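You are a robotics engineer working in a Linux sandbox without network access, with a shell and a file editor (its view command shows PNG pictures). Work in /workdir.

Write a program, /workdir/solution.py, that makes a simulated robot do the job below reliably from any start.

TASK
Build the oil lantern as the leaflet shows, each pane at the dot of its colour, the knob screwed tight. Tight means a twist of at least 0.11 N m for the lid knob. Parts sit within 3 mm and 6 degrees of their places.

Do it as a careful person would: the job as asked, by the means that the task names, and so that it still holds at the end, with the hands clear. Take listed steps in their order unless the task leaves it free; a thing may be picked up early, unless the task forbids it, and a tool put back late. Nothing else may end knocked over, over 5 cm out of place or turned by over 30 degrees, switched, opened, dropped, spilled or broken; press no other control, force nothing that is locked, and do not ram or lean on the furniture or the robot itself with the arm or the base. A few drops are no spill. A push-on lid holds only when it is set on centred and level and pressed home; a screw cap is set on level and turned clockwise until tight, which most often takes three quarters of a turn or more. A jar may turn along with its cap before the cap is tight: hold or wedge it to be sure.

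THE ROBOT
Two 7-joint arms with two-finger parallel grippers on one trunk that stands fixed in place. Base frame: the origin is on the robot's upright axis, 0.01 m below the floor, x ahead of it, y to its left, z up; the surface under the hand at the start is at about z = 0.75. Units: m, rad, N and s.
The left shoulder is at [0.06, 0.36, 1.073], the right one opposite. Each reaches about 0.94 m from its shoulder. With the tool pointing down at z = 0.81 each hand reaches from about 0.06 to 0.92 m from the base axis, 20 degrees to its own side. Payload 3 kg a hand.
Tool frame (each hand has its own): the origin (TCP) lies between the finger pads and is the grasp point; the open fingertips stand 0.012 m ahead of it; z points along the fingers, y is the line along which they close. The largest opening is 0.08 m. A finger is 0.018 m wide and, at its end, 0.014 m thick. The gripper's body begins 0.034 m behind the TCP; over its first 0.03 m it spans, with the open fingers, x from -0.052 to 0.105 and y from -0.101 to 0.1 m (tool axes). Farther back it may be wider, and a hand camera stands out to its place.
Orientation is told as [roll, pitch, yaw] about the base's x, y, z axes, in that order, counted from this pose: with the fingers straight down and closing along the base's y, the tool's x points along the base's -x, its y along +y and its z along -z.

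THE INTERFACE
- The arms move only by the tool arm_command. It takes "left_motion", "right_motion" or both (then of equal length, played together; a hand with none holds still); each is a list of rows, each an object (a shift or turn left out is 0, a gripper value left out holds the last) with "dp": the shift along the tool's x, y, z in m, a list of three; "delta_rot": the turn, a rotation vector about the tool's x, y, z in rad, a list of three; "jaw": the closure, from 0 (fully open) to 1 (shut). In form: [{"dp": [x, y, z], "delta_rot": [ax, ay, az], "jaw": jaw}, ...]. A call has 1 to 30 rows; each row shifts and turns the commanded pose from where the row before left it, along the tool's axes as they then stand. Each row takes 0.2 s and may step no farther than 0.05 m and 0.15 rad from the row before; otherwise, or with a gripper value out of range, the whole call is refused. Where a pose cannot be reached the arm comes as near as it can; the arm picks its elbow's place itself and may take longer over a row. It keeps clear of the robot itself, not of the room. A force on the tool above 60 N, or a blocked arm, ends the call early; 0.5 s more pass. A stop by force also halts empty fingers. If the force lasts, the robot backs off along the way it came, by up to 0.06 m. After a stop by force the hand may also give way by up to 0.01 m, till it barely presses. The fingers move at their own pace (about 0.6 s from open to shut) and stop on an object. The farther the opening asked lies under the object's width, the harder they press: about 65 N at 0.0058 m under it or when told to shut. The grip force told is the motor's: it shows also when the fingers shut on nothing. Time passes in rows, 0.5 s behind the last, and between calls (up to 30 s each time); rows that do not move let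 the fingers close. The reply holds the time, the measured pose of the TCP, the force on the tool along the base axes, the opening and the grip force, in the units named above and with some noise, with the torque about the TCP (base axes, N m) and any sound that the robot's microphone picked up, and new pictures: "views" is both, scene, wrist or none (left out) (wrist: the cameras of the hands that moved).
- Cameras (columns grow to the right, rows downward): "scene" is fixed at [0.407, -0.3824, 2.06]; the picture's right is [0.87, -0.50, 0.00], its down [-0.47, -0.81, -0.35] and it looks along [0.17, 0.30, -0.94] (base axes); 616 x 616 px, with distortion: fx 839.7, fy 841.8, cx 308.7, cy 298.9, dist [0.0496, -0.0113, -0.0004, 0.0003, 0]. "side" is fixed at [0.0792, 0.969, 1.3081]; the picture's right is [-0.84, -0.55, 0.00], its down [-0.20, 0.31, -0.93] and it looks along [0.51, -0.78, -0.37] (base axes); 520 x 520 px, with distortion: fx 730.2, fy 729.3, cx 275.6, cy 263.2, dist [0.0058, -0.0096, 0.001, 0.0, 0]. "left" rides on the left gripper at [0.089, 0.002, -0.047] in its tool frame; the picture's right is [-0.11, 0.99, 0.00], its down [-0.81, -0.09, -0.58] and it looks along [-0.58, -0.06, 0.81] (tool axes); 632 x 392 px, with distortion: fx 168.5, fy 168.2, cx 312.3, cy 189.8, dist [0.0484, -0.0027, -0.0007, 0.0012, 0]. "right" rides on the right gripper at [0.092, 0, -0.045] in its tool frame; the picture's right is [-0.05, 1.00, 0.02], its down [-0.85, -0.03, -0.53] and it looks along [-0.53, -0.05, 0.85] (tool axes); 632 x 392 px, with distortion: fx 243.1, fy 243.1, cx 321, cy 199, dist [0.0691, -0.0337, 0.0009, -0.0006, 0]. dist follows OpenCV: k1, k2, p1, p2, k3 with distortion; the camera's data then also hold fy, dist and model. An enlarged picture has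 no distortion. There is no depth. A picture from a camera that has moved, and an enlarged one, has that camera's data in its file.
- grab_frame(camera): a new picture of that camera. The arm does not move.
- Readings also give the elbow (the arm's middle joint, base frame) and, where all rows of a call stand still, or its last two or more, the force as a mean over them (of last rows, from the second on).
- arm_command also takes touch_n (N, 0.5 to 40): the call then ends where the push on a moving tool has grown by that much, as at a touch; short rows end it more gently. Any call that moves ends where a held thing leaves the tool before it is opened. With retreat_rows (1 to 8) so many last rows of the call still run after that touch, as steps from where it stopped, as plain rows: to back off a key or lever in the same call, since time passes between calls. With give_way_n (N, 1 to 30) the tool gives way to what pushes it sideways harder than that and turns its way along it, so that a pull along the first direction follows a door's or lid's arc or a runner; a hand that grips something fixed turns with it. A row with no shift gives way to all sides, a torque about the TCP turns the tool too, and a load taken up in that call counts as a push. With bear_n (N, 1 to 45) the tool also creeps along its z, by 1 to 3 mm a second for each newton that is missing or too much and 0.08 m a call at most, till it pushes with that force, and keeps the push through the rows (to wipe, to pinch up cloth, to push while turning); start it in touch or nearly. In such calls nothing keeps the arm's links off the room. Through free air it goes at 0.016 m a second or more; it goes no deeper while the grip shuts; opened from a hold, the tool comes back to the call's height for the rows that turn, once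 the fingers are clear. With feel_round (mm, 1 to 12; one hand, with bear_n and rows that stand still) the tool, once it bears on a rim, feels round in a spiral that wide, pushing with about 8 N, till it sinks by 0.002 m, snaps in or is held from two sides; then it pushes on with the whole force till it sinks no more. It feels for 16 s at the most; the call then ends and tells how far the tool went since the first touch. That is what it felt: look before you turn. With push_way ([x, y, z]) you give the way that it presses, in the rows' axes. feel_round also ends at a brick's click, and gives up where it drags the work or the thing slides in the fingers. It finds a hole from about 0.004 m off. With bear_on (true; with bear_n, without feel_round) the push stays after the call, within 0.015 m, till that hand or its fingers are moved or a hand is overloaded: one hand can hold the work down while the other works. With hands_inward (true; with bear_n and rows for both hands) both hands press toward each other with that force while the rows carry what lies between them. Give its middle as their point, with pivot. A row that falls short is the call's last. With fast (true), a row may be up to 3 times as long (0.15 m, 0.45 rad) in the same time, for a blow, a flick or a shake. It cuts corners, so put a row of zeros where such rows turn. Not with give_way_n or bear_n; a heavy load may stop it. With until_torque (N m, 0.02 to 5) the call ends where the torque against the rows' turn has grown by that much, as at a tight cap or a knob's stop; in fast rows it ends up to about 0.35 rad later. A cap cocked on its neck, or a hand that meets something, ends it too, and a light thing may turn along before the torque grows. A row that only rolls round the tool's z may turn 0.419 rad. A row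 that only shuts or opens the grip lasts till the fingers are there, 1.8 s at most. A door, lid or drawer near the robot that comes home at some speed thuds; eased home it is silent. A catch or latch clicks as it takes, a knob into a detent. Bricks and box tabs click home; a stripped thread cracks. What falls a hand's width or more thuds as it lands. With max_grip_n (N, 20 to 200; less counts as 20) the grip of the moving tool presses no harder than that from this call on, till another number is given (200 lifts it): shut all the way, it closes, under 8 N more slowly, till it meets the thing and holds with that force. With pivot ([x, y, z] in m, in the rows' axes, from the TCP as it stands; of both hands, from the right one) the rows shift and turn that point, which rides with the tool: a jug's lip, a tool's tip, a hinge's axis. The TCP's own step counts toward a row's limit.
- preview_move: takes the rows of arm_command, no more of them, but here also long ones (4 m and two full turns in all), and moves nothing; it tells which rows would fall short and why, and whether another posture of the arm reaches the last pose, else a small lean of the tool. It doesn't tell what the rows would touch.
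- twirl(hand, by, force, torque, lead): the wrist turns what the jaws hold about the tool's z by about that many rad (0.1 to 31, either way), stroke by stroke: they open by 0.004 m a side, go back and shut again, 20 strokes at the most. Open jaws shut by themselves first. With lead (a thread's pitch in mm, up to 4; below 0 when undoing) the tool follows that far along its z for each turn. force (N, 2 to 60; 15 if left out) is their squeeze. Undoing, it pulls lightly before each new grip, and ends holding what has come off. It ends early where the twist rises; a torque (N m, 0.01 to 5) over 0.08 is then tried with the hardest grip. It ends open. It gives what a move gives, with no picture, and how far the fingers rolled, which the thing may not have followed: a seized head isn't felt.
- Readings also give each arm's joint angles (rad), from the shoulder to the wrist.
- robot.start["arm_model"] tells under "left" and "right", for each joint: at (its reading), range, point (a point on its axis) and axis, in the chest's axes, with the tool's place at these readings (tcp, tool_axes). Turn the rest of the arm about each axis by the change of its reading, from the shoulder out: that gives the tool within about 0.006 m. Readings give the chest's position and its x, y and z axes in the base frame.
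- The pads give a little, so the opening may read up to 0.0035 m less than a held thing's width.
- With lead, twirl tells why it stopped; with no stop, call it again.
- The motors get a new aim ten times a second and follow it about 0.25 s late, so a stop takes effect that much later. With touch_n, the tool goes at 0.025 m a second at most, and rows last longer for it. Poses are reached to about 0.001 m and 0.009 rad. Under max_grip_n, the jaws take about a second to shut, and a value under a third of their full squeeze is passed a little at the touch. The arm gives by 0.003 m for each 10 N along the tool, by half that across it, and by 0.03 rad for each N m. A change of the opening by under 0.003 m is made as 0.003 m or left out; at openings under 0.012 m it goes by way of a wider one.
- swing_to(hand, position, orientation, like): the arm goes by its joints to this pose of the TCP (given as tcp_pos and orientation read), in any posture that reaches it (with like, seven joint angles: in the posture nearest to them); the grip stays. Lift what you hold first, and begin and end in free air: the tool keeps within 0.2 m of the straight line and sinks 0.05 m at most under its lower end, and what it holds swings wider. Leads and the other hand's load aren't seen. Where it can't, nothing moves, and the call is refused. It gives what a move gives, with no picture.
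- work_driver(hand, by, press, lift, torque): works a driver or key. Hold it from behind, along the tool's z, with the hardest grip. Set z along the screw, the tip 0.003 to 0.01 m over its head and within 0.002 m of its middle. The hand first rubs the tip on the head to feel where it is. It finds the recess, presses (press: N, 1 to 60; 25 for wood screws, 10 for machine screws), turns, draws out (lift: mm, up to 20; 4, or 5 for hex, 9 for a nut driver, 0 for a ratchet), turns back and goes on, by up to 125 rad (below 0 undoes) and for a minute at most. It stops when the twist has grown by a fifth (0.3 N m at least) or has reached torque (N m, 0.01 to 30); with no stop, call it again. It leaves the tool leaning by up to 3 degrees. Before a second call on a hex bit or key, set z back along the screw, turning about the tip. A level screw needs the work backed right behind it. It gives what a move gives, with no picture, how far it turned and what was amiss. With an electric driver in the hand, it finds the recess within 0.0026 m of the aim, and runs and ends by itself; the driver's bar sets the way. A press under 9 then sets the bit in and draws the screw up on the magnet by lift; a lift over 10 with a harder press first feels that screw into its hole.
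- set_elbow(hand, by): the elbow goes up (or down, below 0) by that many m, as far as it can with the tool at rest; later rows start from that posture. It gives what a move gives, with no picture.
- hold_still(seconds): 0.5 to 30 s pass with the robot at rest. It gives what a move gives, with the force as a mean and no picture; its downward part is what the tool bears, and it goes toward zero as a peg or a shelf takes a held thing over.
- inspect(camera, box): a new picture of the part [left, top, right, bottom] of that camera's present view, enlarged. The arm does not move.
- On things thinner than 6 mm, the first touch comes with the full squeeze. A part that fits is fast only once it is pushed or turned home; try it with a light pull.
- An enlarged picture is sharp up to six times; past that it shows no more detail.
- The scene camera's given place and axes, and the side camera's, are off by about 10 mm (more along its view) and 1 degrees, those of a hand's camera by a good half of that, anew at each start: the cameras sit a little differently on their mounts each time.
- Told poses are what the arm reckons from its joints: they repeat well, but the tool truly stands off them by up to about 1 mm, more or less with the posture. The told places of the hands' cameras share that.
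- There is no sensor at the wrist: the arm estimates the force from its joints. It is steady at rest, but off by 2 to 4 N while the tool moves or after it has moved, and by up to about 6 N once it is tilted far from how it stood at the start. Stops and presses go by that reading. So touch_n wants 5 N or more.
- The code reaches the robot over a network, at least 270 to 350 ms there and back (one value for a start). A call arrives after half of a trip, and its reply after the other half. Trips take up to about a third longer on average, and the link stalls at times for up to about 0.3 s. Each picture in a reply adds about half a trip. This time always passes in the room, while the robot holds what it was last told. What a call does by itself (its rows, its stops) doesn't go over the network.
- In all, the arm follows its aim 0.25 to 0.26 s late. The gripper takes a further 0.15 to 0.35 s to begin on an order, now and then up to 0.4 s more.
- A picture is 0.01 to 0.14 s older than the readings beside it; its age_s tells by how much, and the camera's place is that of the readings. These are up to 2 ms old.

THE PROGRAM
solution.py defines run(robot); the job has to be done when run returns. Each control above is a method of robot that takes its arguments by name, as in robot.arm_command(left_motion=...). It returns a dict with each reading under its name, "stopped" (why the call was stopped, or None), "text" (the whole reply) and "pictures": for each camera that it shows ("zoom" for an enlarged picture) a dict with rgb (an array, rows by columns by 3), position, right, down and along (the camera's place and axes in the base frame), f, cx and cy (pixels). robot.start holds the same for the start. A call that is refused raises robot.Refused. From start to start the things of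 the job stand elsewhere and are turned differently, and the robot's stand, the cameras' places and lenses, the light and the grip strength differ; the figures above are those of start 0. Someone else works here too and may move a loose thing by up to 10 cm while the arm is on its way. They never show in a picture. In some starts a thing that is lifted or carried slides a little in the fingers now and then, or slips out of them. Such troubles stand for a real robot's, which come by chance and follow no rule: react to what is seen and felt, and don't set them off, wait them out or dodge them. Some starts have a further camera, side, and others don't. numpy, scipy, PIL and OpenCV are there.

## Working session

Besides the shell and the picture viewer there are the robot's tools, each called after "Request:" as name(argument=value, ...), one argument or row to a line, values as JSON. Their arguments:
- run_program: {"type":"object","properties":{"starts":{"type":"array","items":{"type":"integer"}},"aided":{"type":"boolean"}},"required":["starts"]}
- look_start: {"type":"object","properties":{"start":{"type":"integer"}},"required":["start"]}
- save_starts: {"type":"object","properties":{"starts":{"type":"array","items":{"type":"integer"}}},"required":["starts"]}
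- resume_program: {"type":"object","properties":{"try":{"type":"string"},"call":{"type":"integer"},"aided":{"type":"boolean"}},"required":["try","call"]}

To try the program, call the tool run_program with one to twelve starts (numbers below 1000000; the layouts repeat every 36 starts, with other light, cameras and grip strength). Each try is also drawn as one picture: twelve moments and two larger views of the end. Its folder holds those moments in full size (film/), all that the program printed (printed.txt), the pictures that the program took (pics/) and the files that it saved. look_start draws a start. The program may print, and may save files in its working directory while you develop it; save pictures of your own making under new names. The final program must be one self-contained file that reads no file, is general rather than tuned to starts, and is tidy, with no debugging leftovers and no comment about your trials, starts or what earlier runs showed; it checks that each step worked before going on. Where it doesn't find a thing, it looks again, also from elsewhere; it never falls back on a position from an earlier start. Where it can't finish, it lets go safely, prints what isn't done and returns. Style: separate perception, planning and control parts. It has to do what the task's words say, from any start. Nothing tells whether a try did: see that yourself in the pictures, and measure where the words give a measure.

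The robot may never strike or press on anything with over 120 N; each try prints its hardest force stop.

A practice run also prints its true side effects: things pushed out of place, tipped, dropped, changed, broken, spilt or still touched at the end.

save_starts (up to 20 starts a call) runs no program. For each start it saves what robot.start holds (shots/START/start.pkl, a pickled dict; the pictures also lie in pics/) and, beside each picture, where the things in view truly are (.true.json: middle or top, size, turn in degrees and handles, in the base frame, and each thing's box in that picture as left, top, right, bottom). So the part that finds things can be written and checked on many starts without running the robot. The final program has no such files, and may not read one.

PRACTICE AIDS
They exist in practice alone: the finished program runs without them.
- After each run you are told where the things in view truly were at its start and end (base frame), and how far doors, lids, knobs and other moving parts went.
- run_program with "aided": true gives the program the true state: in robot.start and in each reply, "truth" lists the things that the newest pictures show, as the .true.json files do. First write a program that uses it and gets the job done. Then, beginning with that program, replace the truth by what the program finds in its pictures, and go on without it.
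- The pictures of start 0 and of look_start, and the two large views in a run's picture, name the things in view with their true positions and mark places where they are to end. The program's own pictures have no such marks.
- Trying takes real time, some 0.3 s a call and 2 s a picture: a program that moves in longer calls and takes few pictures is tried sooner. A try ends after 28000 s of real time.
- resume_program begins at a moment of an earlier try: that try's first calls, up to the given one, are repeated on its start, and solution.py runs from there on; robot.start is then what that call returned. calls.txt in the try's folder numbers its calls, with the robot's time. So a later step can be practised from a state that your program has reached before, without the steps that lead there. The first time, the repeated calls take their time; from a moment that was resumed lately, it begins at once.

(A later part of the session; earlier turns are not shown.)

```bash
cd /workdir && cat src/20_view.py src/22_fit.py src/24_camera.py src/26_world.py
```

```text
# ---------------------------------------------------------------------------
# Perception
# ---------------------------------------------------------------------------

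def camera_pose(picture):
    axes = np.column_stack([picture["right"], picture["down"], picture["along"]])
    return Pose(picture["position"], rot(rotvec(axes)))


class View:
    """A picture, with the best known pose of its camera, its white and the fingers in it."""

    def __init__(self, picture, pose, white=(1, 1, 1), fingers=()):
        self.picture, self.pose, self.white, self.fingers = picture, pose, white, fingers
        self.rgb = np.asarray(picture["rgb"])
        self.size = np.array(self.rgb.shape[1::-1])
        self.focal = np.array([picture["f"], picture.get("fy", picture["f"])])
        self.middle = np.array([picture["cx"], picture["cy"]])
        self.dist = np.array(picture.get("dist", np.zeros(5)), float)
        self.kept = {}

    def project(self, points):
        local = self.pose.local(points)
        flat = local[..., :2] / np.maximum(local[..., 2:], 1e-3)
        if self.dist.any():
            k1, k2, p1, p2, k3 = self.dist
            x, y = flat[..., 0], flat[..., 1]
            r2 = np.minimum(x * x + y * y, 2.5)
            gain = 1 + r2 * (k1 + r2 * (k2 + r2 * k3))
            flat = np.stack([x * gain + 2 * p1 * x * y + p2 * (r2 + 2 * x * x),
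                             y * gain + p1 * (r2 + 2 * y * y) + 2 * p2 * x * y], -1)
        return flat * self.focal + self.middle

    def rays(self, pixels):
        flat = (np.array(pixels, float).reshape(-1, 1, 2) - self.middle) / self.focal
        flat = cv2.undistortPoints(flat, np.eye(3), self.dist)[:, 0]
        return unit(at_height(flat, 1.0) @ self.pose.R.T)

    def on_level(self, pixels, z):
        rays = self.rays(pixels)
        return self.pose.p + rays * (z - self.pose.p[2]) / rays[:, 2:]

    def shows(self, points, margin=3):
        pixels = self.project(points)
        return np.all((pixels > margin) & (pixels < self.size - 1 - margin), axis=-1)

    def pixel_size(self, point):
        """How much of the world one pixel spans at this point."""
        return max(self.pose.local(point)[2], 0.03) / self.focal[0]

    def sample(self, image, points):
        pixels = self.project(points).astype(np.float32)
        grid = pixels.reshape(-1, pixels.shape[-2], 2)
        values = cv2.remap(image, grid, None, cv2.INTER_LINEAR, borderMode=cv2.BORDER_REPLICATE)
        return values.reshape(pixels.shape[:-1] + image.shape[2:])

    def colours(self, points):
        return self.sample(self.rgb, points) / self.white

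    def tones(self, blur):
        """The picture's logarithm, smoothed: edges count alike in light and shade."""
        key = ("tones", round(max(blur, 0.7), 1))
        if key not in self.kept:
            tones = np.log(self.rgb.astype(np.float32) + 40)
            self.kept[key] = cv2.GaussianBlur(tones, (0, 0), key[1])


def seen_edges(view, part, others=()):
    points, tangents = part.edges(view.pose.p, (*view.fingers, *others))
    shown = view.shows(points, 5)
    return points[shown], tangents[shown]


def edge_offsets(view, points, tangents, reach):
    """The way across each model edge, and how far that way the picture has one (else nan)."""
    across = unit(np.cross(tangents, points - view.pose.p))
    pixel = view.pixel_size(points.mean(0))
    reach = max(reach, 3 * pixel)
    step = max(pixel / 2, reach / 40)
    spots = np.arange(-reach, reach + step / 2, step)
    lines = points[:, None] + across[:, None] * spots[:, None]
    tones = view.tones(1.6 * step / pixel)
    profiles = np.mean([view.sample(tones, lines + tangents[:, None] * step * k)
                        for k in (-4, -2, 0, 2, 4)], axis=0)
    slopes = norm(profiles[:, 2:] - profiles[:, :-2])
    before, here, after = slopes[:, :-2], slopes[:, 1:-1], slopes[:, 2:]
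    peaks = (here >= before) & (here > after) & (here > 0.025)
    merit = peaks * np.sqrt(here) * np.exp(-(spots[2:-2] / reach) ** 2)
    best = np.arange(len(points)), merit.argmax(1)
    bend = np.minimum(before[best] - 2 * here[best] + after[best], -1e-9)
    offsets = spots[2:-2][best[1]] + step * (before[best] - after[best]) / (2 * bend)
    return across, np.where(peaks.any(1), offsets, np.nan)


def freedom(shift, turn=(0, 0, 0), axes=np.eye(3)):
    """How far a pose may be off: mm along, and degrees about, each of the axes."""
    return np.kron(np.eye(2), axes) * np.r_[np.multiply(shift, MM), np.multiply(turn, DEG)]


def fit(views, part, free, others=(), pivot=None, reach=2 * MM):
    """The pose near the part's in which its edges best meet those of the pictures."""
    pivot = part.middle if pivot is None else pivot
    state, pose = np.zeros(6), part.pose
    for span in np.geomspace(reach, 0.5 * MM, 5):
        slopes, offsets, floors = [np.zeros((0, 6))], [[]], [[]]
        for view in views:
            points, tangents = seen_edges(view, part.at(pose), others)
            if len(points):
                across, offset = edge_offsets(view, points, tangents, span)
                found = np.isfinite(offset)
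                levers = np.cross(points - pivot - (free @ state)[:3], across)
                slopes.append(np.hstack([across, levers])[found] @ free)
                offsets.append(offset[found])
                floors.append(np.full(found.sum(), 0.15 * MM + view.pixel_size(pivot) / 2))
        slopes, offsets, floors = map(np.concatenate, (slopes, offsets, floors))
        change = np.zeros(6)
        for spread in np.geomspace(span / 2, span / 6, 6):
            misses = (offsets - slopes @ change) / np.maximum(spread, floors)
            weighted = slopes.T / (4 * floors * (1 + misses ** 2)) ** 2
            change = np.linalg.solve(weighted @ slopes + np.eye(6), weighted @ offsets - state)
        state += change
        twist = free @ state
        pose = part.pose.turned(twist[3:], pivot).shifted(twist[:3])
    return pose


def grain(tones, softness):
    """Per pixel, the way in which the picture's edges run, as a vector of the doubled angle."""
    gx, gy = (cv2.Sobel(tones, cv2.CV_32F, *way, scale=1 / 8) for way in ((1, 0), (0, 1)))
    xx, yy, xy = (cv2.transform(g, np.ones((1, 3))) for g in (gx * gx, gy * gy, gx * gy))
    return np.dstack([yy - xx, -2 * xy]) / (xx + yy + softness ** 2)[..., None]


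def doubled(ways):
    return heading(2 * bearing(ways))[..., :2]


def support(view, part, others=()):
    """The share of the part's edges that the picture shows, in their places and directions."""
    points, tangents = seen_edges(view, part, others)
    if len(points) < 12:
        return 0.0
    slack = 0.3 * MM + 0.6 * view.pixel_size(part.middle)
    across, offsets = edge_offsets(view, points, tangents, 1.5 * slack)
    offsets = np.nan_to_num(offsets, nan=5 * slack)
    points = points + across * offsets[:, None]
    if "grain" not in view.kept:
        view.kept["grain"] = grain(view.tones(1.2), 0.006)
    ways = doubled(view.project(points + tangents * MM) - view.project(points))
    agreement = (view.sample(view.kept["grain"], points) * ways).sum(1)
    count = max(len(points), 0.2 * len(part.edges(view.pose.p)[0]))
    return np.sum(np.maximum(agreement, 0) ** 2 * np.exp(-(offsets / slack) ** 4)) / count


def spot(view, part, yaws, half, cell, count=1, others=()):
    """The likeliest poses, as (score, pose), of a part shifted level by up to half and turned."""
    eye, middle = view.pose.p, part.middle
    spacing = 2 * cell * (eye[2] - middle[2]) / np.max(half)
    half = np.ceil(np.ones(2) * half / cell).astype(int)
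    poses = [part.pose.turned(UP * yaw, middle) for yaw in yaws]
    figures = []
    for pose in poses:
        # Each edge is carried along its line of sight onto the nearest of a few level planes.
        points, tangents = part.at(pose).edges(eye, others)
        if not len(points):
            return []
        planes = np.round((points[:, 2] - middle[2]) / spacing)
        drop = (middle[2] + planes * spacing - eye[2])[:, None]
        here, ahead = (eye + (p - eye) * drop / (p - eye)[:, 2:]
                       for p in (points, points + tangents * MM))
        weights = np.minimum(norm(ahead - here) / MM, 1)
        figures.append((planes, np.round((here - middle)[:, :2] / cell).astype(int),
                        doubled(ahead - here) * (weights / weights.sum())[:, None]))
    rim = max(np.abs(cells).max() for _, cells, _ in figures)
    x, y = np.meshgrid(*[np.arange(-2 * n, 2 * n + 1) * cell / 2 for n in half + rim])
    tones = view.tones(0.25 * cell / view.pixel_size(middle))
    maps, found = {}, []
    for plane in np.unique(np.concatenate([planes for planes, _, _ in figures])):
        grid = middle + np.dstack([x, y, np.full(x.shape, plane * spacing)])
        ways = grain(view.sample(tones, grid), 0.025) * view.shows(grid)[..., None]
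        ways = cv2.GaussianBlur(ways, (0, 0), 1.0)[::2, ::2]
        maps[plane] = ways - cv2.blur(ways, (15, 15))
    for pose, (planes, cells, ways) in zip(poses, figures):
        scores = 0
        for plane in np.unique(planes):
            kernel, chosen = np.zeros((2 * rim + 1, 2 * rim + 1, 2), np.float32), planes == plane
            np.add.at(kernel, (cells[chosen, 1] + rim, cells[chosen, 0] + rim), ways[chosen])
            scores = scores + cv2.matchTemplate(maps[plane], kernel, cv2.TM_CCORR)
        for _ in range(count):
            _, score, _, place = cv2.minMaxLoc(scores)
            found.append((score, pose.shifted(np.r_[(place - half) * cell, 0])))
            cv2.circle(scores, place, 6, -1, -1)
    return distinct(found, 6 * cell)[:count]


def best(finds):
    return max(finds, key=lambda find: find[0])


def distinct(finds, apart):
    """Finds as (score, pose, ...), best first, without those that lie near a better one."""
    kept = []
    for find in sorted(finds, key=lambda find: -find[0]):
        if all(norm(level(find[1].p - other[1].p)) > apart for other in kept):
            kept.append(find)
    return kept


def yaws_of(shape, cell):
    """Turns that cover all of a shape's looks, about two cells apart at its rim."""
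    if not shape.turns:
        return [0.0]
    period = 2 * np.pi / shape.turns
    count = int(period * shape.radius * MM / cell / 2) + 1
    return wrap(np.arange(count) * period / count, period)


def chroma(colours):
    """Hue and saturation as a vector."""
    red, green, blue = np.moveaxis(colours, -1, 0)
    opposed = np.stack([red - (green + blue) / 2, (green - blue) * np.sin(SIXTH)], -1)
    return opposed / (colours.max(-1, keepdims=True) + 10)


def name_colours(colours):
    """Gives each of six colours one of the six names; also tells how well they fit."""
    misses = wrap(bearing(chroma(colours))[:, None] - np.array(list(HUES.values())) * DEG)
    rows, columns = linear_sum_assignment(misses ** 2)
    strength = np.minimum(norm(chroma(colours)) / 0.2, 1)
    return [list(HUES)[k] for k in columns], np.mean(strength * np.cos(misses[rows, columns]))



class Camera:
    """One of the robot's cameras; fix tells how it truly sits against its told pose."""

    def __init__(self, robot, name, arm=None):
        self.robot, self.name, self.arm = robot, name, arm
        self.first = robot.start["pictures"][name]
        self.mount, self.shots = self.carrier.inverse() @ camera_pose(self.first), 1
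        self.fix, self.white = Pose(), np.ones(3)

    @property
    def carrier(self):
        return self.arm.pose if self.arm else Pose()

    @property
    def outlook(self):
        """The present view, for its geometry alone."""
        return View(self.first, self.carrier @ self.mount @ self.fix)

    def view(self, picture):
        told, fingers = camera_pose(picture), []
        if self.arm:
            self.shots += 1
            self.mount = self.mount.toward(self.carrier.inverse() @ told, 1 / self.shots)
            self.arm.pose = told @ self.mount.inverse()
            pad = Pose(EY * self.arm.width / 2)
            fingers = [Part("finger", FINGER, self.arm.pose @ Pose(R=rot(UP * turn)) @ pad)
                       for turn in (0, np.pi)]
        return View(picture, told @ self.fix, self.white, fingers)

    def frame(self):
        return self.view(self.robot.grab_frame(camera=self.name)["pictures"][self.name])

    def zoom(self, part, margin):
        """An enlarged picture of the part and what lies within the margin round it."""
        outlook = self.outlook
        pixels, rim = outlook.project(part.cloud), margin / outlook.pixel_size(part.middle)
        low = np.clip(pixels.min(0) - rim, 0, outlook.size - 30)
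        high = np.clip(pixels.max(0) + rim, low + 30, outlook.size)
        lack = np.maximum(outlook.size / 6 - (high - low), 0) / 2
        box = np.r_[np.maximum(low - lack, 0), np.minimum(high + lack, outlook.size)]
        reply = self.robot.inspect(camera=self.name, box=box.astype(int).tolist())
        return self.view(reply["pictures"]["zoom"])


class Gauge:
    """Works out the base's size and pose, and how the cameras sit, from sights of the base."""

    BASE_SPREAD = np.array([50 * MM, 50 * MM, 8 * MM, 5 * DEG, 0.06 * MM])
    CAMERA_SPREAD = np.repeat([8 * MM, DEG, 0.6 * MM], 3)

    def __init__(self, base):
        self.guess, self.sights, self.cameras = base.at(base.pose), [], []

    def add(self, camera, view, seen):
        """Takes in the base as it appears in one more view; gives the best estimate so far."""
        self.sights.append((camera, camera_pose(view.picture), view.pose.local(seen.point(DOTS))))
        if camera not in self.cameras:
            self.cameras.append(camera)
        grey = np.median(view.colours(seen.point(at_height(ring(24, 40), BASE_TOP))), axis=0)
        camera.white = view.white * grey / grey.mean()
        state = np.zeros(5 + 9 * len(self.cameras))
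        state = least_squares(self.misses, state, method="lm").x
        base, fixes = self.unpack(least_squares(self.misses, state, loss="soft_l1", f_scale=2).x)
        for camera, (_, fix) in fixes.items():
            camera.fix = fix
        return base

    def unpack(self, state):
        """The base, and for each camera the shift of what carries it and its fix."""
        change = state[:5] * self.BASE_SPREAD
        base = self.guess.at(self.guess.pose.turned(UP * change[3]).shifted(change[:3]))
        base.scale += change[4]
        changes = state[5:].reshape(-1, 9) * self.CAMERA_SPREAD
        return base, {camera: (Pose(change[6:]), Pose(change[:3], rot(change[3:6])))
                      for camera, change in zip(self.cameras, changes)}

    def misses(self, state):
        base, fixes = self.unpack(state)
        misses = [state]
        for camera, told, dots in self.sights:
            shift, fix = fixes[camera]
            expected = unit((shift @ told @ fix).local(base.point(DOTS))) * norm(dots)[:, None]
            misses.append((expected - dots).ravel() / (0.15 * MM))
        return np.concatenate(misses)


def find_leaflet(view, table):
    """The leaflet's pose, by the bare paper between its columns of drawings and by its edges."""
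    up, along = np.meshgrid((38, 135, 220), np.linspace(-198, 198, 9))
    spots = CARD(np.dstack([up, along, 0 * up]).reshape(-1, 3)) * MM
    paper = np.repeat(np.arange(9) % 2 == 0, 3)
    x, y = np.meshgrid(np.arange(0.6, 1.15, 0.01), np.arange(-0.5, 0.5, 0.01))
    feet = np.dstack([x, y, np.full(x.shape, table)]).reshape(-1, 1, 3)
    pale = view.tones(5 * MM / view.pixel_size(feet.mean((0, 1)))).min(2)
    finds = []
    for yaw in np.arange(-45, 46, 3) * DEG:
        points = feet + spots @ rot(UP * yaw).T
        values, shown = view.sample(pale, points), view.shows(points)
        steps = (values[:, 3:] - values[:, :-3]) * np.where(paper[3:], 1, -1)
        scores = (np.tanh(steps / 0.3) * shown[:, 3:] * shown[:, :-3]).mean(1)
        finds.append((scores.max(), Pose.upright(feet[scores.argmax(), 0], yaw)))
    leaflet = Part("leaflet", LEAFLET, best(finds)[1])
    return spot(view, leaflet, np.arange(-5, 6) * DEG, 18 * MM, 3 * MM)[0][1]


def recognise(view, part, others, half, turn=0.0):
    """The best fit, as (support, pose), of a part that may be shifted by half and turned by turn."""
    cell = max(view.pixel_size(part.middle), part.radius / 35, half / 25)
    yaws = [yaw for yaw in yaws_of(part.shape, cell) if abs(yaw) <= turn]
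    finds = spot(view, part, yaws, half, cell, 2, (*view.fingers, *others))
    lean = 1.0 if part.seat else 0.1
    free = freedom((2, 2, 0.7), (lean, lean, 4 if part.shape.turns else 0))
    poses = [fit([view], part.at(pose), free, others, reach=max(1.2 * cell, 1.5 * MM))
             for pose in [part.pose] + [pose for _, pose in finds]]
    return best([(support(view, part.at(pose), others), pose) for pose in poses])


def recognise_held(view, part, tool, others):
    """The best fit, as (support, pose), of a part that may have slid or swung between the pads."""
    def fitted(start, free, handicap):
        pose = fit([view], part.at(start), free, others, tool.p)
        return support(view, part.at(pose), others) - handicap, pose

    firm = fitted(part.pose, freedom((0.7, 0.5, 0.7), (0.7, 0.7, 1.5), tool.R), 0)
    loose = freedom((3, 0.5, 3), (0.7, 4, 1.5), tool.R)
    finds = [firm, fitted(part.pose, loose, 0.05)]
    if best(finds)[0] < 0.55:
        for slide, swing in itertools.product(range(-4, 17, 4), range(-12, 13, 3)):
            start = part.pose.shifted(-UP * slide * MM).turned(tool.R[:, 1] * swing * DEG, tool.p)
            finds.append(fitted(start, loose, 0.08))
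    return best(finds)


def tint(view, part, others=()):
    """The colour of what can be seen of a part."""
    points = part.middle + (part.cloud - part.middle) * np.array([0.4, 0.7, 0.9])[:, None, None]
    points = points.reshape(-1, 3)
    for other in (*view.fingers, *others):
        seen = ~other.hides(points, view.pose.p)
        points = points[seen] if seen.any() else points
    return np.median(view.colours(points), axis=0)


class World:
    """What is known of the room: the table's height, the kit's parts and their seats."""

    def __init__(self):
        self.table = 0.74
        self.base, self.crown = Part("base", BASE), Part("crown", CROWN)
        self.dish, self.cup, self.candle = Part("dish", DISH), Part("cup", CUP), Part("candle", CANDLE)
        self.bowl, self.lid, self.knob = Part("bowl", BOWL), Part("lid", LID), Part("knob", KNOB)
        self.post_rack, self.pane_rack = Part("post rack", POST_RACK), Part("pane rack", PANE_RACK)
        self.leaflet = Part("leaflet", LEAFLET)
        self.slots = {rack: [Seat(rack, place, STOCKS[rack.shape].depth)
                             for place in STOCKS[rack.shape].places]
                      for rack in (self.post_rack, self.pane_rack)}
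        self.posts = [Part("post", POST, seat=slot) for slot in self.slots[self.post_rack]]
        self.panes = [Part("pane", PANE, seat=slot) for slot in self.slots[self.pane_rack]]
        self.missing = [self.base, self.crown, self.post_rack, self.pane_rack, self.lid, self.cup,
                        self.bowl, self.dish, self.candle, self.knob]
        self.kit = self.missing + self.posts + self.panes
        self.dots, self.clutter = [], np.zeros((0, 3))
        self.resize(1.04 * MM)

    def resize(self, scale):
        for part in self.kit:
            part.scale = scale
            if part.root in self.missing:
                part.pose = part.seat.pose if part.seat else Pose()

    def others(self, *parts):
        """All that has been found, but for these parts."""
        return [part for part in (*self.kit, self.leaflet)
                if part.pose and part.root not in self.missing and part not in parts]

    def behind_leaflet(self, points):
        """Whether these places lie under the leaflet, or behind the wall that it stands at."""
        back, aside, _ = np.moveaxis(self.leaflet.pose.local(points), -1, 0)
        return back > np.where(abs(aside) < LEAFLET.high[1] * MM, 0, LEAFLET.high[0] * MM)

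    def load(self, holder):
        return [part for part in self.kit if part.seat and part.seat.holder is holder]

    def free(self, seats):
        return [seat for seat in seats if all(part.seat is not seat for part in self.kit)]

    def move(self, part, pose):
        """Notes a part's new pose; what it carries goes along."""
        for other in self.load(part):
            self.move(other, pose @ part.pose.inverse() @ other.pose)
        part.pose = Pose(pose.p, rot(rotvec(pose.R)))

    @contextmanager
    def supposing(self, moves):
        """For a while, has the parts at the seats given with them."""
        before = {part: part.pose for part, _ in moves}
        for part, seat in moves:
            part.pose = seat.pose
        try:
            yield
        finally:
            for part, pose in before.items():
                part.pose = pose

    def looks(self, part):
        """The model to look for, a rack with what it holds, and the parts that may hide it."""
        model = part.at(part.pose)
        if part not in self.slots:
            return model, self.others(part)
        empty = self.free(self.slots[part])
        filled = [outline for outline, slot in zip(STOCKS[part.shape].outlines, self.slots[part])
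                  if slot not in empty]
        model.shape = Shape(part.shape.solids + filled, part.shape.marks, turns=2)
        return model, self.others(part, *self.load(part))
```

```bash
cd /workdir && cat src/30_plan.py src/40_arm.py
```

```text
# ---------------------------------------------------------------------------
# Planning
# ---------------------------------------------------------------------------

SAFE_HEIGHT = 130 * MM
# The hand without its fingers, as the low and high corners of boxes in the tool frame (mm).
HAND_BOXES = [[(-24, -105, -108), (24, 105, -31)], [(-56, -24, -84), (-20, 24, -39)],
              [(20, -23, -92), (114, 23, -36)], [(-46, -46, -150), (46, 46, -100)],
              [(-28, -90, -150), (28, -40, -100)]]
# A finger's half width, thickness and stretch along the tool (mm), from its tip back.
FINGER_STEPS = [(9, 14, -7, 12), (10, 19, -15, -7), (10, 26, -33, -15)]

Plan = namedtuple("Plan", "cost hand part pinch grip seat")


def shoulder(hand):
    return np.array([0.06, 0.36 * HANDS[hand], 1.073])


def tool_pose(p, yaw=0.0, pitch=0.0):
    return Pose(p, rot(UP * yaw) @ rot(EY * pitch) @ DOWN)


def parking(hand):
    return tool_pose((0.29, 0.53 * HANDS[hand], 1.05), 0.5 * HANDS[hand])


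def tool_yaw(pose):
    turn = pose.R @ DOWN
    return np.arctan2(turn[1, 0] - turn[0, 1], turn[0, 0] + turn[1, 1])


def tool_tilt(pose):
    return np.pi - pose.lean


def roll(hand, pose):
    """About how far the last joint stands from the middle of its range."""
    return wrap(tool_yaw(pose) - bearing(pose.p - shoulder(hand)) + HANDS[hand] * np.pi / 4)


def wrist(hand, pose):
    return pose(0.088 * unit(level(pose.local(shoulder(hand)))) - 0.207 * UP)


def stretch(hand, pose):
    return norm(wrist(hand, pose) - shoulder(hand))


def posture_cost(hand, pose):
    """How awkward a pose and the way up from it are for the arm; infinite if out of reach."""
    reach, turn = max(stretch(hand, pose), stretch(hand, pose.shifted(0.1 * UP))), roll(hand, pose)
    if not 0.25 < reach < 0.714 or abs(turn) > 2.65 or pose.p[1] * HANDS[hand] < -0.3:
        return np.inf
    return (max(reach - 0.69, 0) / 0.02) ** 2 + (turn / 2.5) ** 4 + (tool_tilt(pose) / 0.4) ** 2


def lookout(camera, point, distance, turn=0.0, pitch=0.0):
    """The tool pose from which a hand's camera has the point straight ahead."""
    tool = tool_pose((0, 0, 0), bearing(point - shoulder(camera.name)) + turn, pitch)
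    return tool.shifted(point - (tool @ camera.mount)(UP * distance))


def symmetries(shape):
    count = shape.turns or 24
    return [Pose(R=rot(UP * 2 * np.pi * k / count)) for k in range(count)]


def opening(part, pinch):
    return pinch.width * part.scale + pinch.play * MM


def grips(part):
    """Ways to hold a part, as (cost, pinch, tool pose in the part's frame), the plainest first."""
    ways = []
    for pinch in PINCHES[part.shape]:
        for yaw, pitch in itertools.product(pinch.yaws, np.arange(-7, 8) * 7.5 * DEG):
            # The middle of the pads' ends lies on the part's axis, their lowest corner at the tips.
            corner = (4 * np.cos(pitch) + 9 * abs(np.sin(pitch))) * MM
            touch = np.array([0, pinch.aside, pinch.tips]) * part.scale + UP * corner
            ways.append((pinch.cost + 2 * abs(pitch), pinch,
                         tool_pose(touch, yaw, pitch) @ Pose(-8 * MM * UP)))
    return sorted(ways, key=lambda way: way[0])


class Bulk:
    """The space that a hand takes up, with its jaws at an opening and with what it carries."""

    def __init__(self, hand, width, load=()):
        boxes = [np.multiply(box, MM) for box in HAND_BOXES]
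        for (half, thick, back, front), side in itertools.product(FINGER_STEPS, (-1, 1)):
            box = np.array([(-half, 0, back), (half, thick, front)]) * MM + EY * width / 2
            boxes.append(np.sort(box * (1, side, 1), axis=0))
        if len(load):
            boxes.append([load.min(0), load.max(0)])
        self.hand, self.boxes = hand, np.array(boxes)
        self.corners = np.vstack([list(itertools.product(*box.T)) for box in self.boxes])

    def balls(self, pose):
        """The middles of balls that cover the wrist and the end of the forearm, and their radius."""
        middle = wrist(self.hand, pose)
        back = unit(shoulder(self.hand) - middle)
        across = 0.05 * unit(np.cross(back, pose.R[:, 2]))
        return middle + np.array([across, -across, 0.11 * back]), 0.062

    def lowest(self, pose):
        middles, radius = self.balls(pose)
        return min(pose(self.corners)[:, 2].min(), middles[:, 2].min() - radius)

    def gaps(self, pose, points):
        """How far each of the points is from the hand."""
        local, (middles, radius) = pose.local(points)[:, None], self.balls(pose)
        outside = local - np.clip(local, self.boxes[:, 0], self.boxes[:, 1])
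        return np.minimum(norm(outside).min(1), norm(points[:, None] - middles).min(1) - radius)


class Room:
    """The things that a hand has to keep clear of: all in the world but the given parts."""

    FAR = 50 * MM

    def __init__(self, world, *without):
        parts = world.others(*without)
        self.table, self.clutter = world.table, world.clutter
        self.clouds = [part.cloud for part in parts]
        self.middles = np.array([part.middle for part in parts]).reshape(-1, 3)
        self.extents = np.array([part.extent for part in parts])
        self.margins = np.array([12 * MM * (part is world.leaflet) for part in parts])

    def gaps(self, bulk, pose, below=FAR):
        """The room left to each thing, but for what lies more than so far below the hand."""
        gaps, lowest = bulk.gaps(pose, self.middles) - self.extents, bulk.lowest(pose)
        for k in np.flatnonzero(gaps < self.FAR):
            cloud = self.clouds[k]
            gaps[k] = bulk.gaps(pose, cloud[cloud[:, 2] > lowest - below]).min(initial=1.0)
        return np.append(gaps - self.margins, np.sign(lowest - self.table))

    def cost(self, bulk, pose):
        gaps = self.gaps(bulk, pose, below=0)
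        if gaps.min() <= 0:
            return np.inf
        gaps = gaps[gaps < self.FAR]
        clutter = bulk.gaps(pose, self.clutter).min(initial=1.0)
        return (np.sum(np.exp(-gaps / (4 * MM)) + 0.3 * np.exp(-gaps / (15 * MM)))
                + 3 * np.exp(-max(clutter, 0) / (10 * MM)))

    def easiest(self, bulk, poses, limit=np.inf):
        """The cost and index of the best of these tool poses, if that is under the limit."""
        postures = [posture_cost(bulk.hand, pose) for pose in poses]
        choice = (np.inf, 0)
        for k in np.argsort(postures):
            if postures[k] < min(choice[0], limit):
                choice = min(choice, (postures[k] + self.cost(bulk, poses[k]), k))
        return choice

    def hover(self, bulk, pose):
        """The pose, raised till the hand is well over everything."""
        pose = pose.shifted(UP * max(self.table + SAFE_HEIGHT - bulk.lowest(pose), 0))
        while self.gaps(bulk, pose).min() < 25 * MM:
            pose = pose.shifted(10 * MM * UP)
        return pose

    def route(self, bulk, start, goal):
        """Poses that lead up from the start, across in free air, and down to the goal."""
        hand = bulk.hand
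        turn = sum(sign * (roll(hand, pose) + bearing(pose.p - shoulder(hand)))
                   for sign, pose in ((1, goal), (-1, start)))
        unturned = goal.turned(-UP * turn)
        length = norm(level(goal.p - start.p)) + 0.12 * (abs(turn) + start.angle_to(unturned))
        shares = np.linspace(0, 1, int(length / (35 * MM)) + 2)
        across = [start.toward(unturned, share).turned(UP * turn * share) for share in shares]
        height = max(start.p[2], goal.p[2])
        if length > 20 * MM:
            height = max(self.hover(bulk, Pose(level(pose.p) + UP * height, pose.R)).p[2]
                         for pose in across)
        return [Pose(level(pose.p) + UP * height, pose.R) for pose in across] + [goal]


class Planner:
    """Chooses which part goes where, by which hand and with which grip."""

    DETOUR = 4

    def __init__(self, world):
        self.world = world

    def direct(self, part, seat, limit=np.inf):
        """The best plan that takes the part to the seat in one go."""
        room, turns = Room(self.world, part), symmetries(part.shape)
        plan = Plan(limit, None, part, None, None, seat)
        for (cost, pinch, grip), hand in itertools.product(grips(part), HANDS):
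            bulk, held = Bulk(hand, opening(part, pinch)), [turn @ grip for turn in turns]
            picks, places = ([end @ pose for pose in held] for end in (part.pose, seat.pose))
            least = min(posture_cost(hand, pose) for pose in places)
            if cost + least < plan.cost:
                picking, k = room.easiest(bulk, picks, plan.cost - cost - least)
                if cost + picking < plan.cost:
                    cost += picking + room.easiest(bulk, places, plan.cost - cost - picking)[0]
                    if cost < plan.cost:
                        plan = Plan(cost, hand, part, pinch, held[k], seat)
        return plan

    def placing(self, bulk, part, grip, seat):
        """The cost and the turn with which a part in this grip goes best into the seat."""
        turns = symmetries(part.shape)
        cost, k = Room(self.world, part).easiest(bulk, [seat.pose @ turn @ grip for turn in turns])
        return cost, turns[k]

    def rests(self, part):
        """Free places where the part can be set down for a while."""
        world = self.world
        for rack, slots in world.slots.items():
            if STOCKS[rack.shape].shape is part.shape:
                return world.free(slots)
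        table = Part("table", None, Pose(UP * world.table))
        taken = np.vstack([other.cloud for other in world.others(part)] + [world.clutter])
        spots = [Pose((x, y, 0)) for x in np.arange(0.45, 0.66, 0.04)
                 for y in np.arange(-0.24, 0.25, 0.04)]
        finds = [(norm(level(taken) - spot.p).min() - part.radius, spot) for spot in spots]
        return [Seat(table, spot.p / MM, 0) for room, spot in distinct(finds, 0.12)[:4]
                if room > 15 * MM]

    def by_rest(self, part, seat, limit, meanwhile=()):
        """The best first leg to a rest, at the cost of both; meanwhile, other parts move to seats."""
        plan = Plan(limit, None, part, None, None, seat)
        for rest in self.rests(part):
            first = self.direct(part, rest, plan.cost - self.DETOUR)
            if first.hand:
                with self.world.supposing([*meanwhile, (part, rest)]):
                    second = self.direct(part, seat, plan.cost - self.DETOUR - first.cost)
                if second.hand:
                    plan = first._replace(cost=first.cost + second.cost + self.DETOUR)
        return plan

    def choose(self, wants):
        """The best next move toward one of the wants (part, seat), by way of a rest if need be."""
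        plan = Plan(np.inf, *[None] * 5)
        for way, (part, seat) in itertools.product((self.direct, self.by_rest), wants):
            plan = min(plan, way(part, seat, plan.cost), key=lambda plan: plan.cost)
        if not plan.hand:
            raise Trouble(f"no hand can bring the {wants[0][0].name} to its place")
        return plan

    def forethought(self, part, seat, meanwhile):
        """A plan that sets the part elsewhere now, if what is built meanwhile would hem it in."""
        with self.world.supposing(meanwhile):
            later = self.by_rest(part, seat, self.direct(part, seat).cost).cost
        return self.by_rest(part, seat, later - 1, meanwhile)


# ---------------------------------------------------------------------------
# Control
# ---------------------------------------------------------------------------

FULL_OPENING = 80 * MM
# Under a push the commanded pose lies deeper than the tool, and the tool creeps outward (m/N).
SINKING, CREEP = 0.55 * MM, 0.11 * MM


def rows_between(start, end, step, turn_step=0.14):
    turn = rotvec(start.R.T @ end.R)
    count = int(max(norm(end.p - start.p) / step, norm(turn) / turn_step)) + 1
    return [{"dp": ((end.p - start.p) @ start.toward(end, k / count).R / count).tolist(),
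             "delta_rot": (turn / count).tolist()} for k in range(count)]


class Arm:
    """One arm: its readings, its commanded pose (aim), and the part that it holds in its grip."""

    def __init__(self, robot, hand):
        self.robot, self.hand = robot, hand
        self.held = self.grip = self.pinch = None
        self.note(robot.start)
        self.aim = self.pose
        self.camera = Camera(robot, hand, self)

    def note(self, reply):
        position, angles, self.width, self.force, self.torque = (
            np.array(reply[f"{self.hand}_{name}"], float)
            for name in ("tcp_pos", "orientation", "width", "ft_force", "wrist_torque"))
        self.pose = Pose(position, Rotation.from_euler("xyz", angles).as_matrix() @ DOWN)
        if self.held:
            self.held.pose = self.pose @ self.grip.inverse()
            if self.width < max(self.pinch.width * self.held.scale - 6 * MM, 1 * MM):
                part, self.held = self.held, None
                raise Lost(part)

    def bulk(self, width=None):
        load = self.grip.local(self.held.at(Pose()).cloud) if self.held else ()
        return Bulk(self.hand, self.width if width is None else width, load)

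    def command(self, rows, **options):
        """Plays the rows; tells whether they were cut short."""
        for first in range(0, len(rows), 30):
            motion = {f"{self.hand}_motion": rows[first:first + 30]}
            reply = self.robot.arm_command(**motion, **options)
            try:
                self.note(reply)
            finally:
                if reply["stopped"]:
                    self.aim = self.pose
            if reply["stopped"]:
                return True
        return False

    def follow(self, poses, step=45 * MM, width=None, **options):
        """Goes through the poses, setting the jaws after the first; tells whether it was stopped."""
        legs = [rows_between(start, end, step) for start, end in zip([self.aim, *poses], poses)]
        if width is not None:
            legs[1][0]["jaw"] = 1 - min(width / FULL_OPENING, 1)
        self.aim = poses[-1]
        return self.command(sum(legs, []), **options)

    def move(self, *poses, **options):
        """Goes through the poses in free air."""
        if self.follow(poses, **options):
            raise Trouble(f"the {self.hand} hand met something on its way")
        off = norm(self.pose.p - self.aim.p) > 1.5 * MM or self.pose.angle_to(self.aim) > DEG
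        self.aim = self.aim.toward(self.pose, 1.0 if off else 0.2)

    def settle(self, pose, within):
        """Goes to a nearby pose, and closer if need be."""
        for _ in range(4):
            self.move(pose, step=20 * MM)
            if norm(level(self.pose.p - pose.p)) < within:
                return
            self.aim = self.aim.toward(self.pose, 0.5)
        if norm(self.pose.p - pose.p) > 2 * MM:
            raise Trouble(f"the {self.hand} hand falls short")

    def touch(self, pose, step=3 * MM):
        """Goes slowly toward the pose till it meets something; tells whether it did."""
        met = self.follow([pose], step, touch_n=6)
        if met:
            self.aim = Pose(level(pose.p) + UP * self.pose.p[2], pose.R)
        return met

    def feel(self, force, width):
        """Presses down and feels round for the way in."""
        self.command([{}, {}], bear_n=force, feel_round=width / MM,
                     push_way=(-UP @ self.aim.R).tolist())
        self.aim = self.pose

    @contextmanager
    def bearing_down(self, force):
        """For a while, presses the tool straight down where it stands."""
        place = self.pose.p
        shift = -CREEP * force * unit(level(place - shoulder(self.hand)))
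        for _ in range(2):
            self.command([{"dp": (shift @ self.aim.R / 4).tolist()}] * 4 + [{}], bear_n=force)
            self.aim, shift = self.aim.shifted(shift), level(place - self.pose.p)
        self.aim = self.aim.shifted(-UP * SINKING * force)
        try:
            yield
        finally:
            self.follow([Pose(level(place) + UP * self.pose.p[2], self.aim.R)], step=4 * MM)

    def wring(self, angle, **options):
        """Rolls the tool clockwise; tells the torque that is read against that."""
        count = int(abs(angle) / 0.4) + 1
        self.aim = self.aim @ Pose(R=rot(UP * angle))
        self.command([{"delta_rot": [0, 0, angle / count]}] * count, **options)
        return self.torque[2]

    def open(self, width):
        self.held = None
        self.command([{"jaw": 1 - min(width / FULL_OPENING, 1)}])

    def shut(self, part, pinch):
        """Grips the part, and makes sure that something of its width is between the pads."""
        self.command([{"jaw": 1}], max_grip_n=pinch.force)
        if not -3.5 * MM < self.width - pinch.width * part.scale < 1.5 * MM or self.width < MM:
            self.open(opening(part, pinch))
            raise Trouble(f"the grip missed the {part.name}")

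    def hold(self, part, pinch):
        self.shut(part, pinch)
        self.held, self.pinch, self.grip = part, pinch, part.pose.inverse() @ self.pose
```

```bash
cd /workdir && cat src/50_scout.py src/60_job.py
```

```text
# ---------------------------------------------------------------------------
# Job
# ---------------------------------------------------------------------------

SURE = 0.45
WORK_AREA = np.array([0.65, 0, 0]), np.array([0.36, 0.62])
# Sights of the base that tell how a hand's camera sits: distance, turn and pitch of the hand.
GAUGING = [(0.38, 0, 0), (0.27, 0.9, -0.3), (0.24, 1.4, 0.1), (0.24, 2.1, 0.5), (0.24, 2.9, 0.6),
           (0.29, 0, -0.4), (0.24, -2.9, 0.6), (0.24, -2.1, 0.5), (0.24, -1.4, 0.1), (0.27, -0.9, -0.3)]
SEARCHING = [(0.5, 0.38), (0.76, 0.38), (0.74, 0.1), (0.5, 0.1)]


class Body:
    """The robot as a whole: moves one hand at a time through the room."""

    def __init__(self, robot, world):
        self.world, self.scene = world, Camera(robot, "scene")
        self.arms = {hand: Arm(robot, hand) for hand in HANDS}

    def nearest(self, point):
        return min(self.arms.values(), key=lambda arm: norm(point - shoulder(arm.hand)))

    def carry(self, arm, goal, width=None):
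        route = Room(self.world, arm.held).route(arm.bulk(width), arm.aim, goal)
        arm.move(*route, width=width)

    def park(self, but=None):
        for arm in self.arms.values():
            if arm is not but and norm(arm.aim.p - parking(arm.hand).p) > 20 * MM:
                self.carry(arm, parking(arm.hand))

    def go(self, arm, goal, width=None):
        self.park(but=arm)
        self.carry(arm, goal, width)

    def look_from(self, arm, pose):
        """Takes the hand to a pose for a look, if that is in reach and in free air."""
        bulk = arm.bulk(FULL_OPENING)
        if (posture_cost(arm.hand, pose) == np.inf or Room(self.world).gaps(bulk, pose).min() < 40 * MM
                or bulk.lowest(pose) < self.world.table + SAFE_HEIGHT):
            return False
        self.go(arm, pose, FULL_OPENING)
        return True


class Scout:
    """Finds the parts and keeps track of them."""

    def __init__(self, body, world):
        self.body, self.world = body, world

    def get_bearings(self):
        self.body.park()
        self.find_base()
        self.survey()
        self.name_panes()

    def frames(self):
        """Whole pictures of the work area, first from the scene camera, then from the hands."""
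        self.body.park()
        yield self.body.scene, self.body.scene.frame(), WORK_AREA
        for arm, (x, y) in itertools.product(self.body.arms.values(), SEARCHING):
            middle = np.array([x, y * HANDS[arm.hand], 0])
            pose = lookout(arm.camera, middle + UP * self.world.table, 0.36, pitch=0.15)
            if self.body.look_from(arm, pose):
                yield arm.camera, arm.camera.frame(), (middle, 0.22)

    def sight_base(self, camera, guess, doubt):
        """A view of the base, its support there, and the base as it appears in it."""
        view = camera.zoom(guess, doubt + 5 * MM)
        sight = guess.middle - view.pose.p
        finds = [spot(view, guess.at(guess.pose.shifted(sight * share)), np.arange(-4, 5, 2) * DEG,
                      doubt, 2 * MM)[0] for share in np.linspace(-1, 1, 7) * doubt / 0.4]
        seen = guess.at(best(finds)[1])
        free = freedom((3, 3, norm(sight) * 30), (1, 1, 2), view.pose.R)
        for reach in (4 * MM, 1.5 * MM):
            seen.pose = fit([view], seen, free, reach=reach)
        return view, support(view, seen), seen

    def first_sight(self):
        world = self.world
        for camera, frame, (middle, half) in self.frames():
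            if not camera.arm:
                world.leaflet.pose = find_leaflet(frame, world.table)
            guesses = [Part("base", BASE, Pose(middle + UP * world.table), scale * MM)
                       for scale in (0.94, 0.98, 1.02, 1.06, 1.1)]
            _, pose, guess = best([(*spot(frame, guess, yaws_of(BASE, 3 * MM), half, 3 * MM)[0], guess)
                                   for guess in guesses])
            view, score, seen = self.sight_base(camera, guess.at(pose), 15 * MM)
            if score > SURE:
                return guess.at(pose), (camera, view, seen)
        raise Trouble("the base is not to be seen")

    def find_base(self):
        """Finds the base, its size and the colours of its dots, and gauges the cameras on it."""
        world, colours = self.world, []
        guess, sight = self.first_sight()
        gauge = Gauge(guess)
        world.missing.remove(world.base)

        def take_in(camera, view, seen):
            base = gauge.add(camera, view, seen)
            world.base.pose, world.table = base.pose, base.pose.p[2]
            world.resize(base.scale)
            spots = seen.point(DOTS[:, None] + at_height(ring(8, 3.5), 0))
            colours.append(np.median(view.sample(view.rgb, spots), axis=1) / camera.white)

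        take_in(*sight)
        for arm in self.body.arms.values():
            before = len(colours)
            for way in GAUGING:
                if self.body.look_from(arm, lookout(arm.camera, world.base.middle, *way)):
                    doubt = (40 if len(colours) < before + 2 else 12) * MM
                    view, score, seen = self.sight_base(arm.camera, world.base, doubt)
                    if score > SURE:
                        take_in(arm.camera, view, seen)
            if len(colours) < before + 4:
                raise Trouble(f"the {arm.hand} camera does not show the base well enough")
        world.dots = name_colours(np.median(colours, axis=0))[0]

    def survey(self):
        """Checks where the loose things are, and seeks those that are missing."""
        world = self.world
        for camera, frame, area in self.frames():
            if not camera.arm:
                world.leaflet.pose = find_leaflet(frame, world.table)
                for part in world.others(world.leaflet):
                    if not part.seat and not self.sees(camera, part, 8 * MM, keep=False):
                        world.missing.append(part)
            for part in [part for part in world.kit if part in world.missing]:
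                self.seek(camera, frame, area, part)
            if not world.missing:
                return
        raise Trouble(f"the {world.missing[0].name} is not to be seen")

    def seek(self, camera, frame, area, part):
        """Takes a closer look at the places in a whole picture that look most like the part."""
        world = self.world
        model, others = world.looks(part)
        model.pose = Pose.upright(area[0] + UP * world.table, part.pose.yaw)
        cell = np.clip(part.radius / 25, 1.6 * MM, 2.5 * MM)
        taken = level(np.vstack([other.cloud for other in others if other is not world.leaflet]))
        room = 0.8 * min(model.shape.high[:2]) * part.scale
        places = [pose for _, pose in spot(frame, model, yaws_of(model.shape, 1.5 * cell), area[1], cell, 20)
                  if norm(taken - level(pose.p)).min() > room and not world.behind_leaflet(pose.p)]
        finds = [(SURE, None)]
        for pose in places[:5]:
            view = camera.zoom(model.at(pose), 20 * MM)
            finds.append(recognise(view, model.at(pose), others, 6 * MM, 20 * DEG))
            if finds[-1][0] > 0.7:
                break
        pose = best(finds)[1]
        if pose:
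            world.move(part, pose)
            world.missing.remove(part)

    def sees(self, camera, part, half, turn=0.0, keep=True):
        """Whether the part is about where it is believed to be; keep notes where exactly."""
        model, others = self.world.looks(part)
        score, pose = recognise(camera.zoom(model, half + 4 * MM), model, others, half, turn)
        if score > SURE and keep:
            self.world.move(part, pose)
        return score > SURE

    def locate(self, camera, part, turn=0.0):
        """Measures where a part is, after the thing that it stands in."""
        root = part.root
        if not (self.sees(camera, root, 8 * MM, 15 * DEG) or self.sees(camera, root, 25 * MM, np.pi)):
            raise Lost(root)
        if part is not root and not self.sees(camera, part, 5 * MM, turn):
            raise Lost(part)

    def check_grip(self, arm):
        """Measures how the held part sits in the hand."""
        part = arm.held
        view = arm.camera.zoom(part, 12 * MM)
        part.pose = arm.pose @ arm.grip.inverse()
        score, pose = recognise_held(view, part, arm.pose, self.world.others(part))
        if score > SURE / 2:
            part.pose, arm.grip = pose, pose.inverse() @ arm.pose

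    def name_panes(self):
        """Tells the panes' colours, from above and from a few sides."""
        world, rack = self.world, self.world.pane_rack

        def tints(camera):
            view = camera.zoom(world.looks(rack)[0], 10 * MM)
            return [tint(view, pane, world.others(pane)) for pane in world.panes]

        colours = [tints(self.body.scene)]
        arm = self.body.nearest(rack.pose.p)
        for turn in (-0.7, 0, 0.7):
            if self.body.look_from(arm, lookout(arm.camera, rack.middle, 0.33, turn, -0.15)):
                if self.sees(arm.camera, rack, 40 * MM, 5 * DEG):
                    colours.append(tints(arm.camera))
        for pane, colour in zip(world.panes, name_colours(np.median(colours, axis=0))[0]):
            pane.name = f"{colour} pane"


def misplacement(part, seat):
    """How far (m) and by what angle a part is off its seat."""
    turns = [seat.pose @ turn for turn in symmetries(part.shape)]
    angle = part.pose.lean if len(turns) > 6 else min(map(part.pose.angle_to, turns))
    return norm(part.pose.p - seat.pose.p), angle


class Builder:
    """Takes the leaflet's steps in their order."""

    TRIES = 6
    STROKE, TWIST = 4.6, 0.16
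    PRESSES = [15] * 7 + [32, 32, 42, 42]

    def __init__(self, robot):
        self.world = World()
        self.body, self.planner = Body(robot, self.world), Planner(self.world)
        self.scout = Scout(self.body, self.world)
        self.steps, self.tight = [], False

    def read_steps(self):
        """For each step, its parts with the seats that each may take."""
        world, base = self.world, self.world.base
        sockets = [Seat(base, socket, TENON, bearing(socket)) for socket in SOCKETS]
        sockets.sort(key=lambda seat: -seat.pose.p[0])
        sides = {f"{colour} pane": Seat(base, (a + b) / 2, POST_HEIGHT + 12, bearing(b - a))
                 for colour, a, b in zip(world.dots, SOCKETS, np.roll(SOCKETS, -1, 0))}
        return [{world.dish: [Seat(base, UP * RECESS_FLOOR, BASE_TOP - RECESS_FLOOR)]},
                {world.cup: [Seat(world.dish, UP * 3, 12)]},
                {world.candle: [Seat(world.cup, UP * 2.8, 19.6)]},
                {post: sockets for post in world.posts},
                {pane: [sides[pane.name]] for pane in world.panes},
                {world.crown: [Seat(base, UP * (BASE_TOP + POST_HEIGHT), 12.4)]},
                {world.bowl: [Seat(world.crown, UP * -0.4, 10.5)]},
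                {world.lid: [Seat(world.bowl, UP * 15.8, 5.8)]},
                {world.knob: [Seat(world.lid, UP * 28, 4.6)]}]

    def wants(self):
        """The parts of the first step that is not done, each with a free seat."""
        for step in self.steps:
            wants = [(part, self.world.free(seats)[0]) for part, seats in step.items()
                     if part.seat not in seats]
            if wants:
                return wants
        return []

    def build(self):
        self.scout.get_bearings()
        self.steps = self.read_steps()
        self.persist(self.make_room)
        self.assemble()

    def assemble(self):
        while self.wants():
            self.persist(self.advance)
        self.persist(self.tighten)
        self.body.park()

    def persist(self, action):
        for tries_left in reversed(range(self.TRIES)):
            try:
                self.recover()
                return action()
            except Lost as lost:
                lost.part.seat = None
                self.world.missing.append(lost.part)
                if not tries_left:
                    raise
            except Trouble:
                if not tries_left:
                    raise

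    def recover(self):
        """Puts down what a hand still holds, and finds what is missing."""
        for arm in self.body.arms.values():
            if arm.held:
                bulk = Bulk(arm.hand, opening(arm.held, arm.pinch))
                self.put(arm, min(self.planner.rests(arm.held), key=lambda rest:
                                  self.planner.placing(bulk, arm.held, arm.grip, rest)[0]))
        if self.world.missing:
            self.scout.survey()

    def make_room(self):
        """Moves the parts away from the base that the growing lantern would hem in."""
        moves = [(part, seats[k % len(seats)]) for step in self.steps
                 for k, (part, seats) in enumerate(step.items())]
        for k, (part, seat) in enumerate(moves):
            if not part.seat:
                plan = self.planner.forethought(part, seat, moves[:k])
                if plan.hand:
                    self.bring([(part, plan.seat)])

    def advance(self):
        self.bring(self.wants())

    def bring(self, wants):
        """Brings one of the parts to its seat, or nearer to it."""
        for _ in range(4):
            plan = self.planner.choose(wants)
            arm = self.body.arms[plan.hand]
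            if self.approach(arm, plan):
                self.take(arm, plan)
                return self.put(arm, plan.seat)
            wants = [(part, seat) for part, seat in wants if part is plan.part]
        raise Trouble(f"the {plan.part.name} cannot be measured")

    def approach(self, arm, plan):
        """Looks at the part from above; tells whether it lies as the plan takes it to."""
        part, width, believed = plan.part, opening(plan.part, plan.pinch), plan.part.pose
        self.body.go(arm, Room(self.world).hover(arm.bulk(width), believed @ plan.grip), width)
        self.scout.locate(arm.camera, part, np.pi)
        if part.shape.turns not in (2, 3, 6):
            return norm(part.pose.p - believed.p) < 6 * MM
        return norm(part.pose.p - believed.p) < 6 * MM and part.pose.angle_to(believed) < 5 * DEG

    def take(self, arm, plan):
        part, width = plan.part, opening(plan.part, plan.pinch)
        clear = UP * ((part.shape.high[2] - plan.pinch.tips) * part.scale + 8 * MM)
        self.body.go(arm, (part.pose @ plan.grip).shifted(clear))
        if not self.scout.sees(arm.camera, part, 4 * MM, 5 * DEG):
            raise Trouble(f"the {part.name} has moved")
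        goal = part.pose @ plan.grip
        arm.settle(goal.shifted(clear - 4 * MM * UP), 0.8 * MM)
        if arm.touch(goal, 5 * MM) and arm.pose.p[2] > goal.p[2] + 1.5 * MM:
            raise Trouble(f"the fingers met something over the {part.name}")
        arm.hold(part, plan.pinch)
        depth, part.seat = part.seat.depth if part.seat else 0, None
        arm.move(arm.aim.shifted(UP * (depth + 6) * part.scale), step=8 * MM)

    def put(self, arm, seat):
        part, width = arm.held, opening(arm.held, arm.pinch)
        self.scout.check_grip(arm)
        cost, turn = self.planner.placing(Bulk(arm.hand, width), part, arm.grip, seat)

        def goal(height):
            return (seat.pose @ turn @ arm.grip).shifted(UP * height)

        mouth = seat.depth * part.scale
        self.body.go(arm, Room(self.world, part).hover(arm.bulk(), goal(mouth + 30 * MM)))
        if seat.holder.shape:
            self.scout.locate(arm.camera, seat.holder, np.pi)
        self.scout.check_grip(arm)
        for _ in range(4):
            self.body.go(arm, goal(mouth + 15 * MM))
            if seat.holder.shape:
                self.scout.sees(arm.camera, seat.holder, 3 * MM)
            self.scout.check_grip(arm)
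            arm.settle(goal(mouth + 2 * MM), 0.25 * MM)
            arm.touch(goal(-3 * MM))
            home = goal(min(mouth * 0.55, 4 * MM) or 4 * MM).p[2]
            if arm.pose.p[2] > home:
                arm.feel(10, 3 * MM)
            if arm.pose.p[2] < home:
                break
        else:
            raise Trouble(f"the {part.name} does not go in")
        arm.open(width)
        arm.move(arm.aim.shifted(UP * 35 * MM), step=12 * MM)
        part.pose = seat.pose @ turn
        part.seat = seat if seat.holder.shape else None
        if not self.scout.sees(arm.camera, part, 5 * MM, 15 * DEG):
            raise Lost(part)
        shift, angle = misplacement(part, seat)
        if shift > 2.5 * MM or angle > 5 * DEG:
            part.seat = None
            raise Trouble(f"the {part.name} does not sit right")

    def tighten(self):
        """Screws the knob down. Pressing on it keeps the lid from turning along."""
        knob, pinch = self.world.knob, PINCHES[KNOB][0]
        arm = self.body.nearest(knob.pose.p)
        width = opening(knob, pinch)

        def start():
            pose = tool_pose(knob.point(UP * (pinch.tips + 1)) + 12 * MM * UP)
            return pose.turned(UP * (self.STROKE / 2 - roll(arm.hand, pose)))

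        def twist(**options):
            return np.mean([arm.wring(0.06, **options) for _ in range(20)])

        self.body.go(arm, start().shifted(40 * MM * UP), width)
        self.scout.locate(arm.camera, self.world.lid, np.pi)
        arm.settle(start().shifted(20 * MM * UP), MM)
        arm.wring(self.STROKE / 2)
        idle = twist()
        self.body.go(arm, start().shifted(20 * MM * UP))
        for press in self.PRESSES:
            self.scout.sees(arm.camera, self.world.lid, 4 * MM, np.pi)
            self.scout.sees(arm.camera, knob, 2 * MM)
            arm.settle(start(), 0.6 * MM)
            arm.shut(knob, pinch)
            with arm.bearing_down(press):
                arm.wring(self.STROKE if press < 30 else self.STROKE / 2, bear_n=press)
                self.tight = press >= 30 and twist(bear_n=press) - idle > self.TWIST
            arm.open(width)
            if self.tight:
                return
            arm.wring(roll(arm.hand, arm.aim) - self.STROKE / 2)
        raise Trouble("the knob does not get tight")


def run(robot):
    Builder(robot).build()
```

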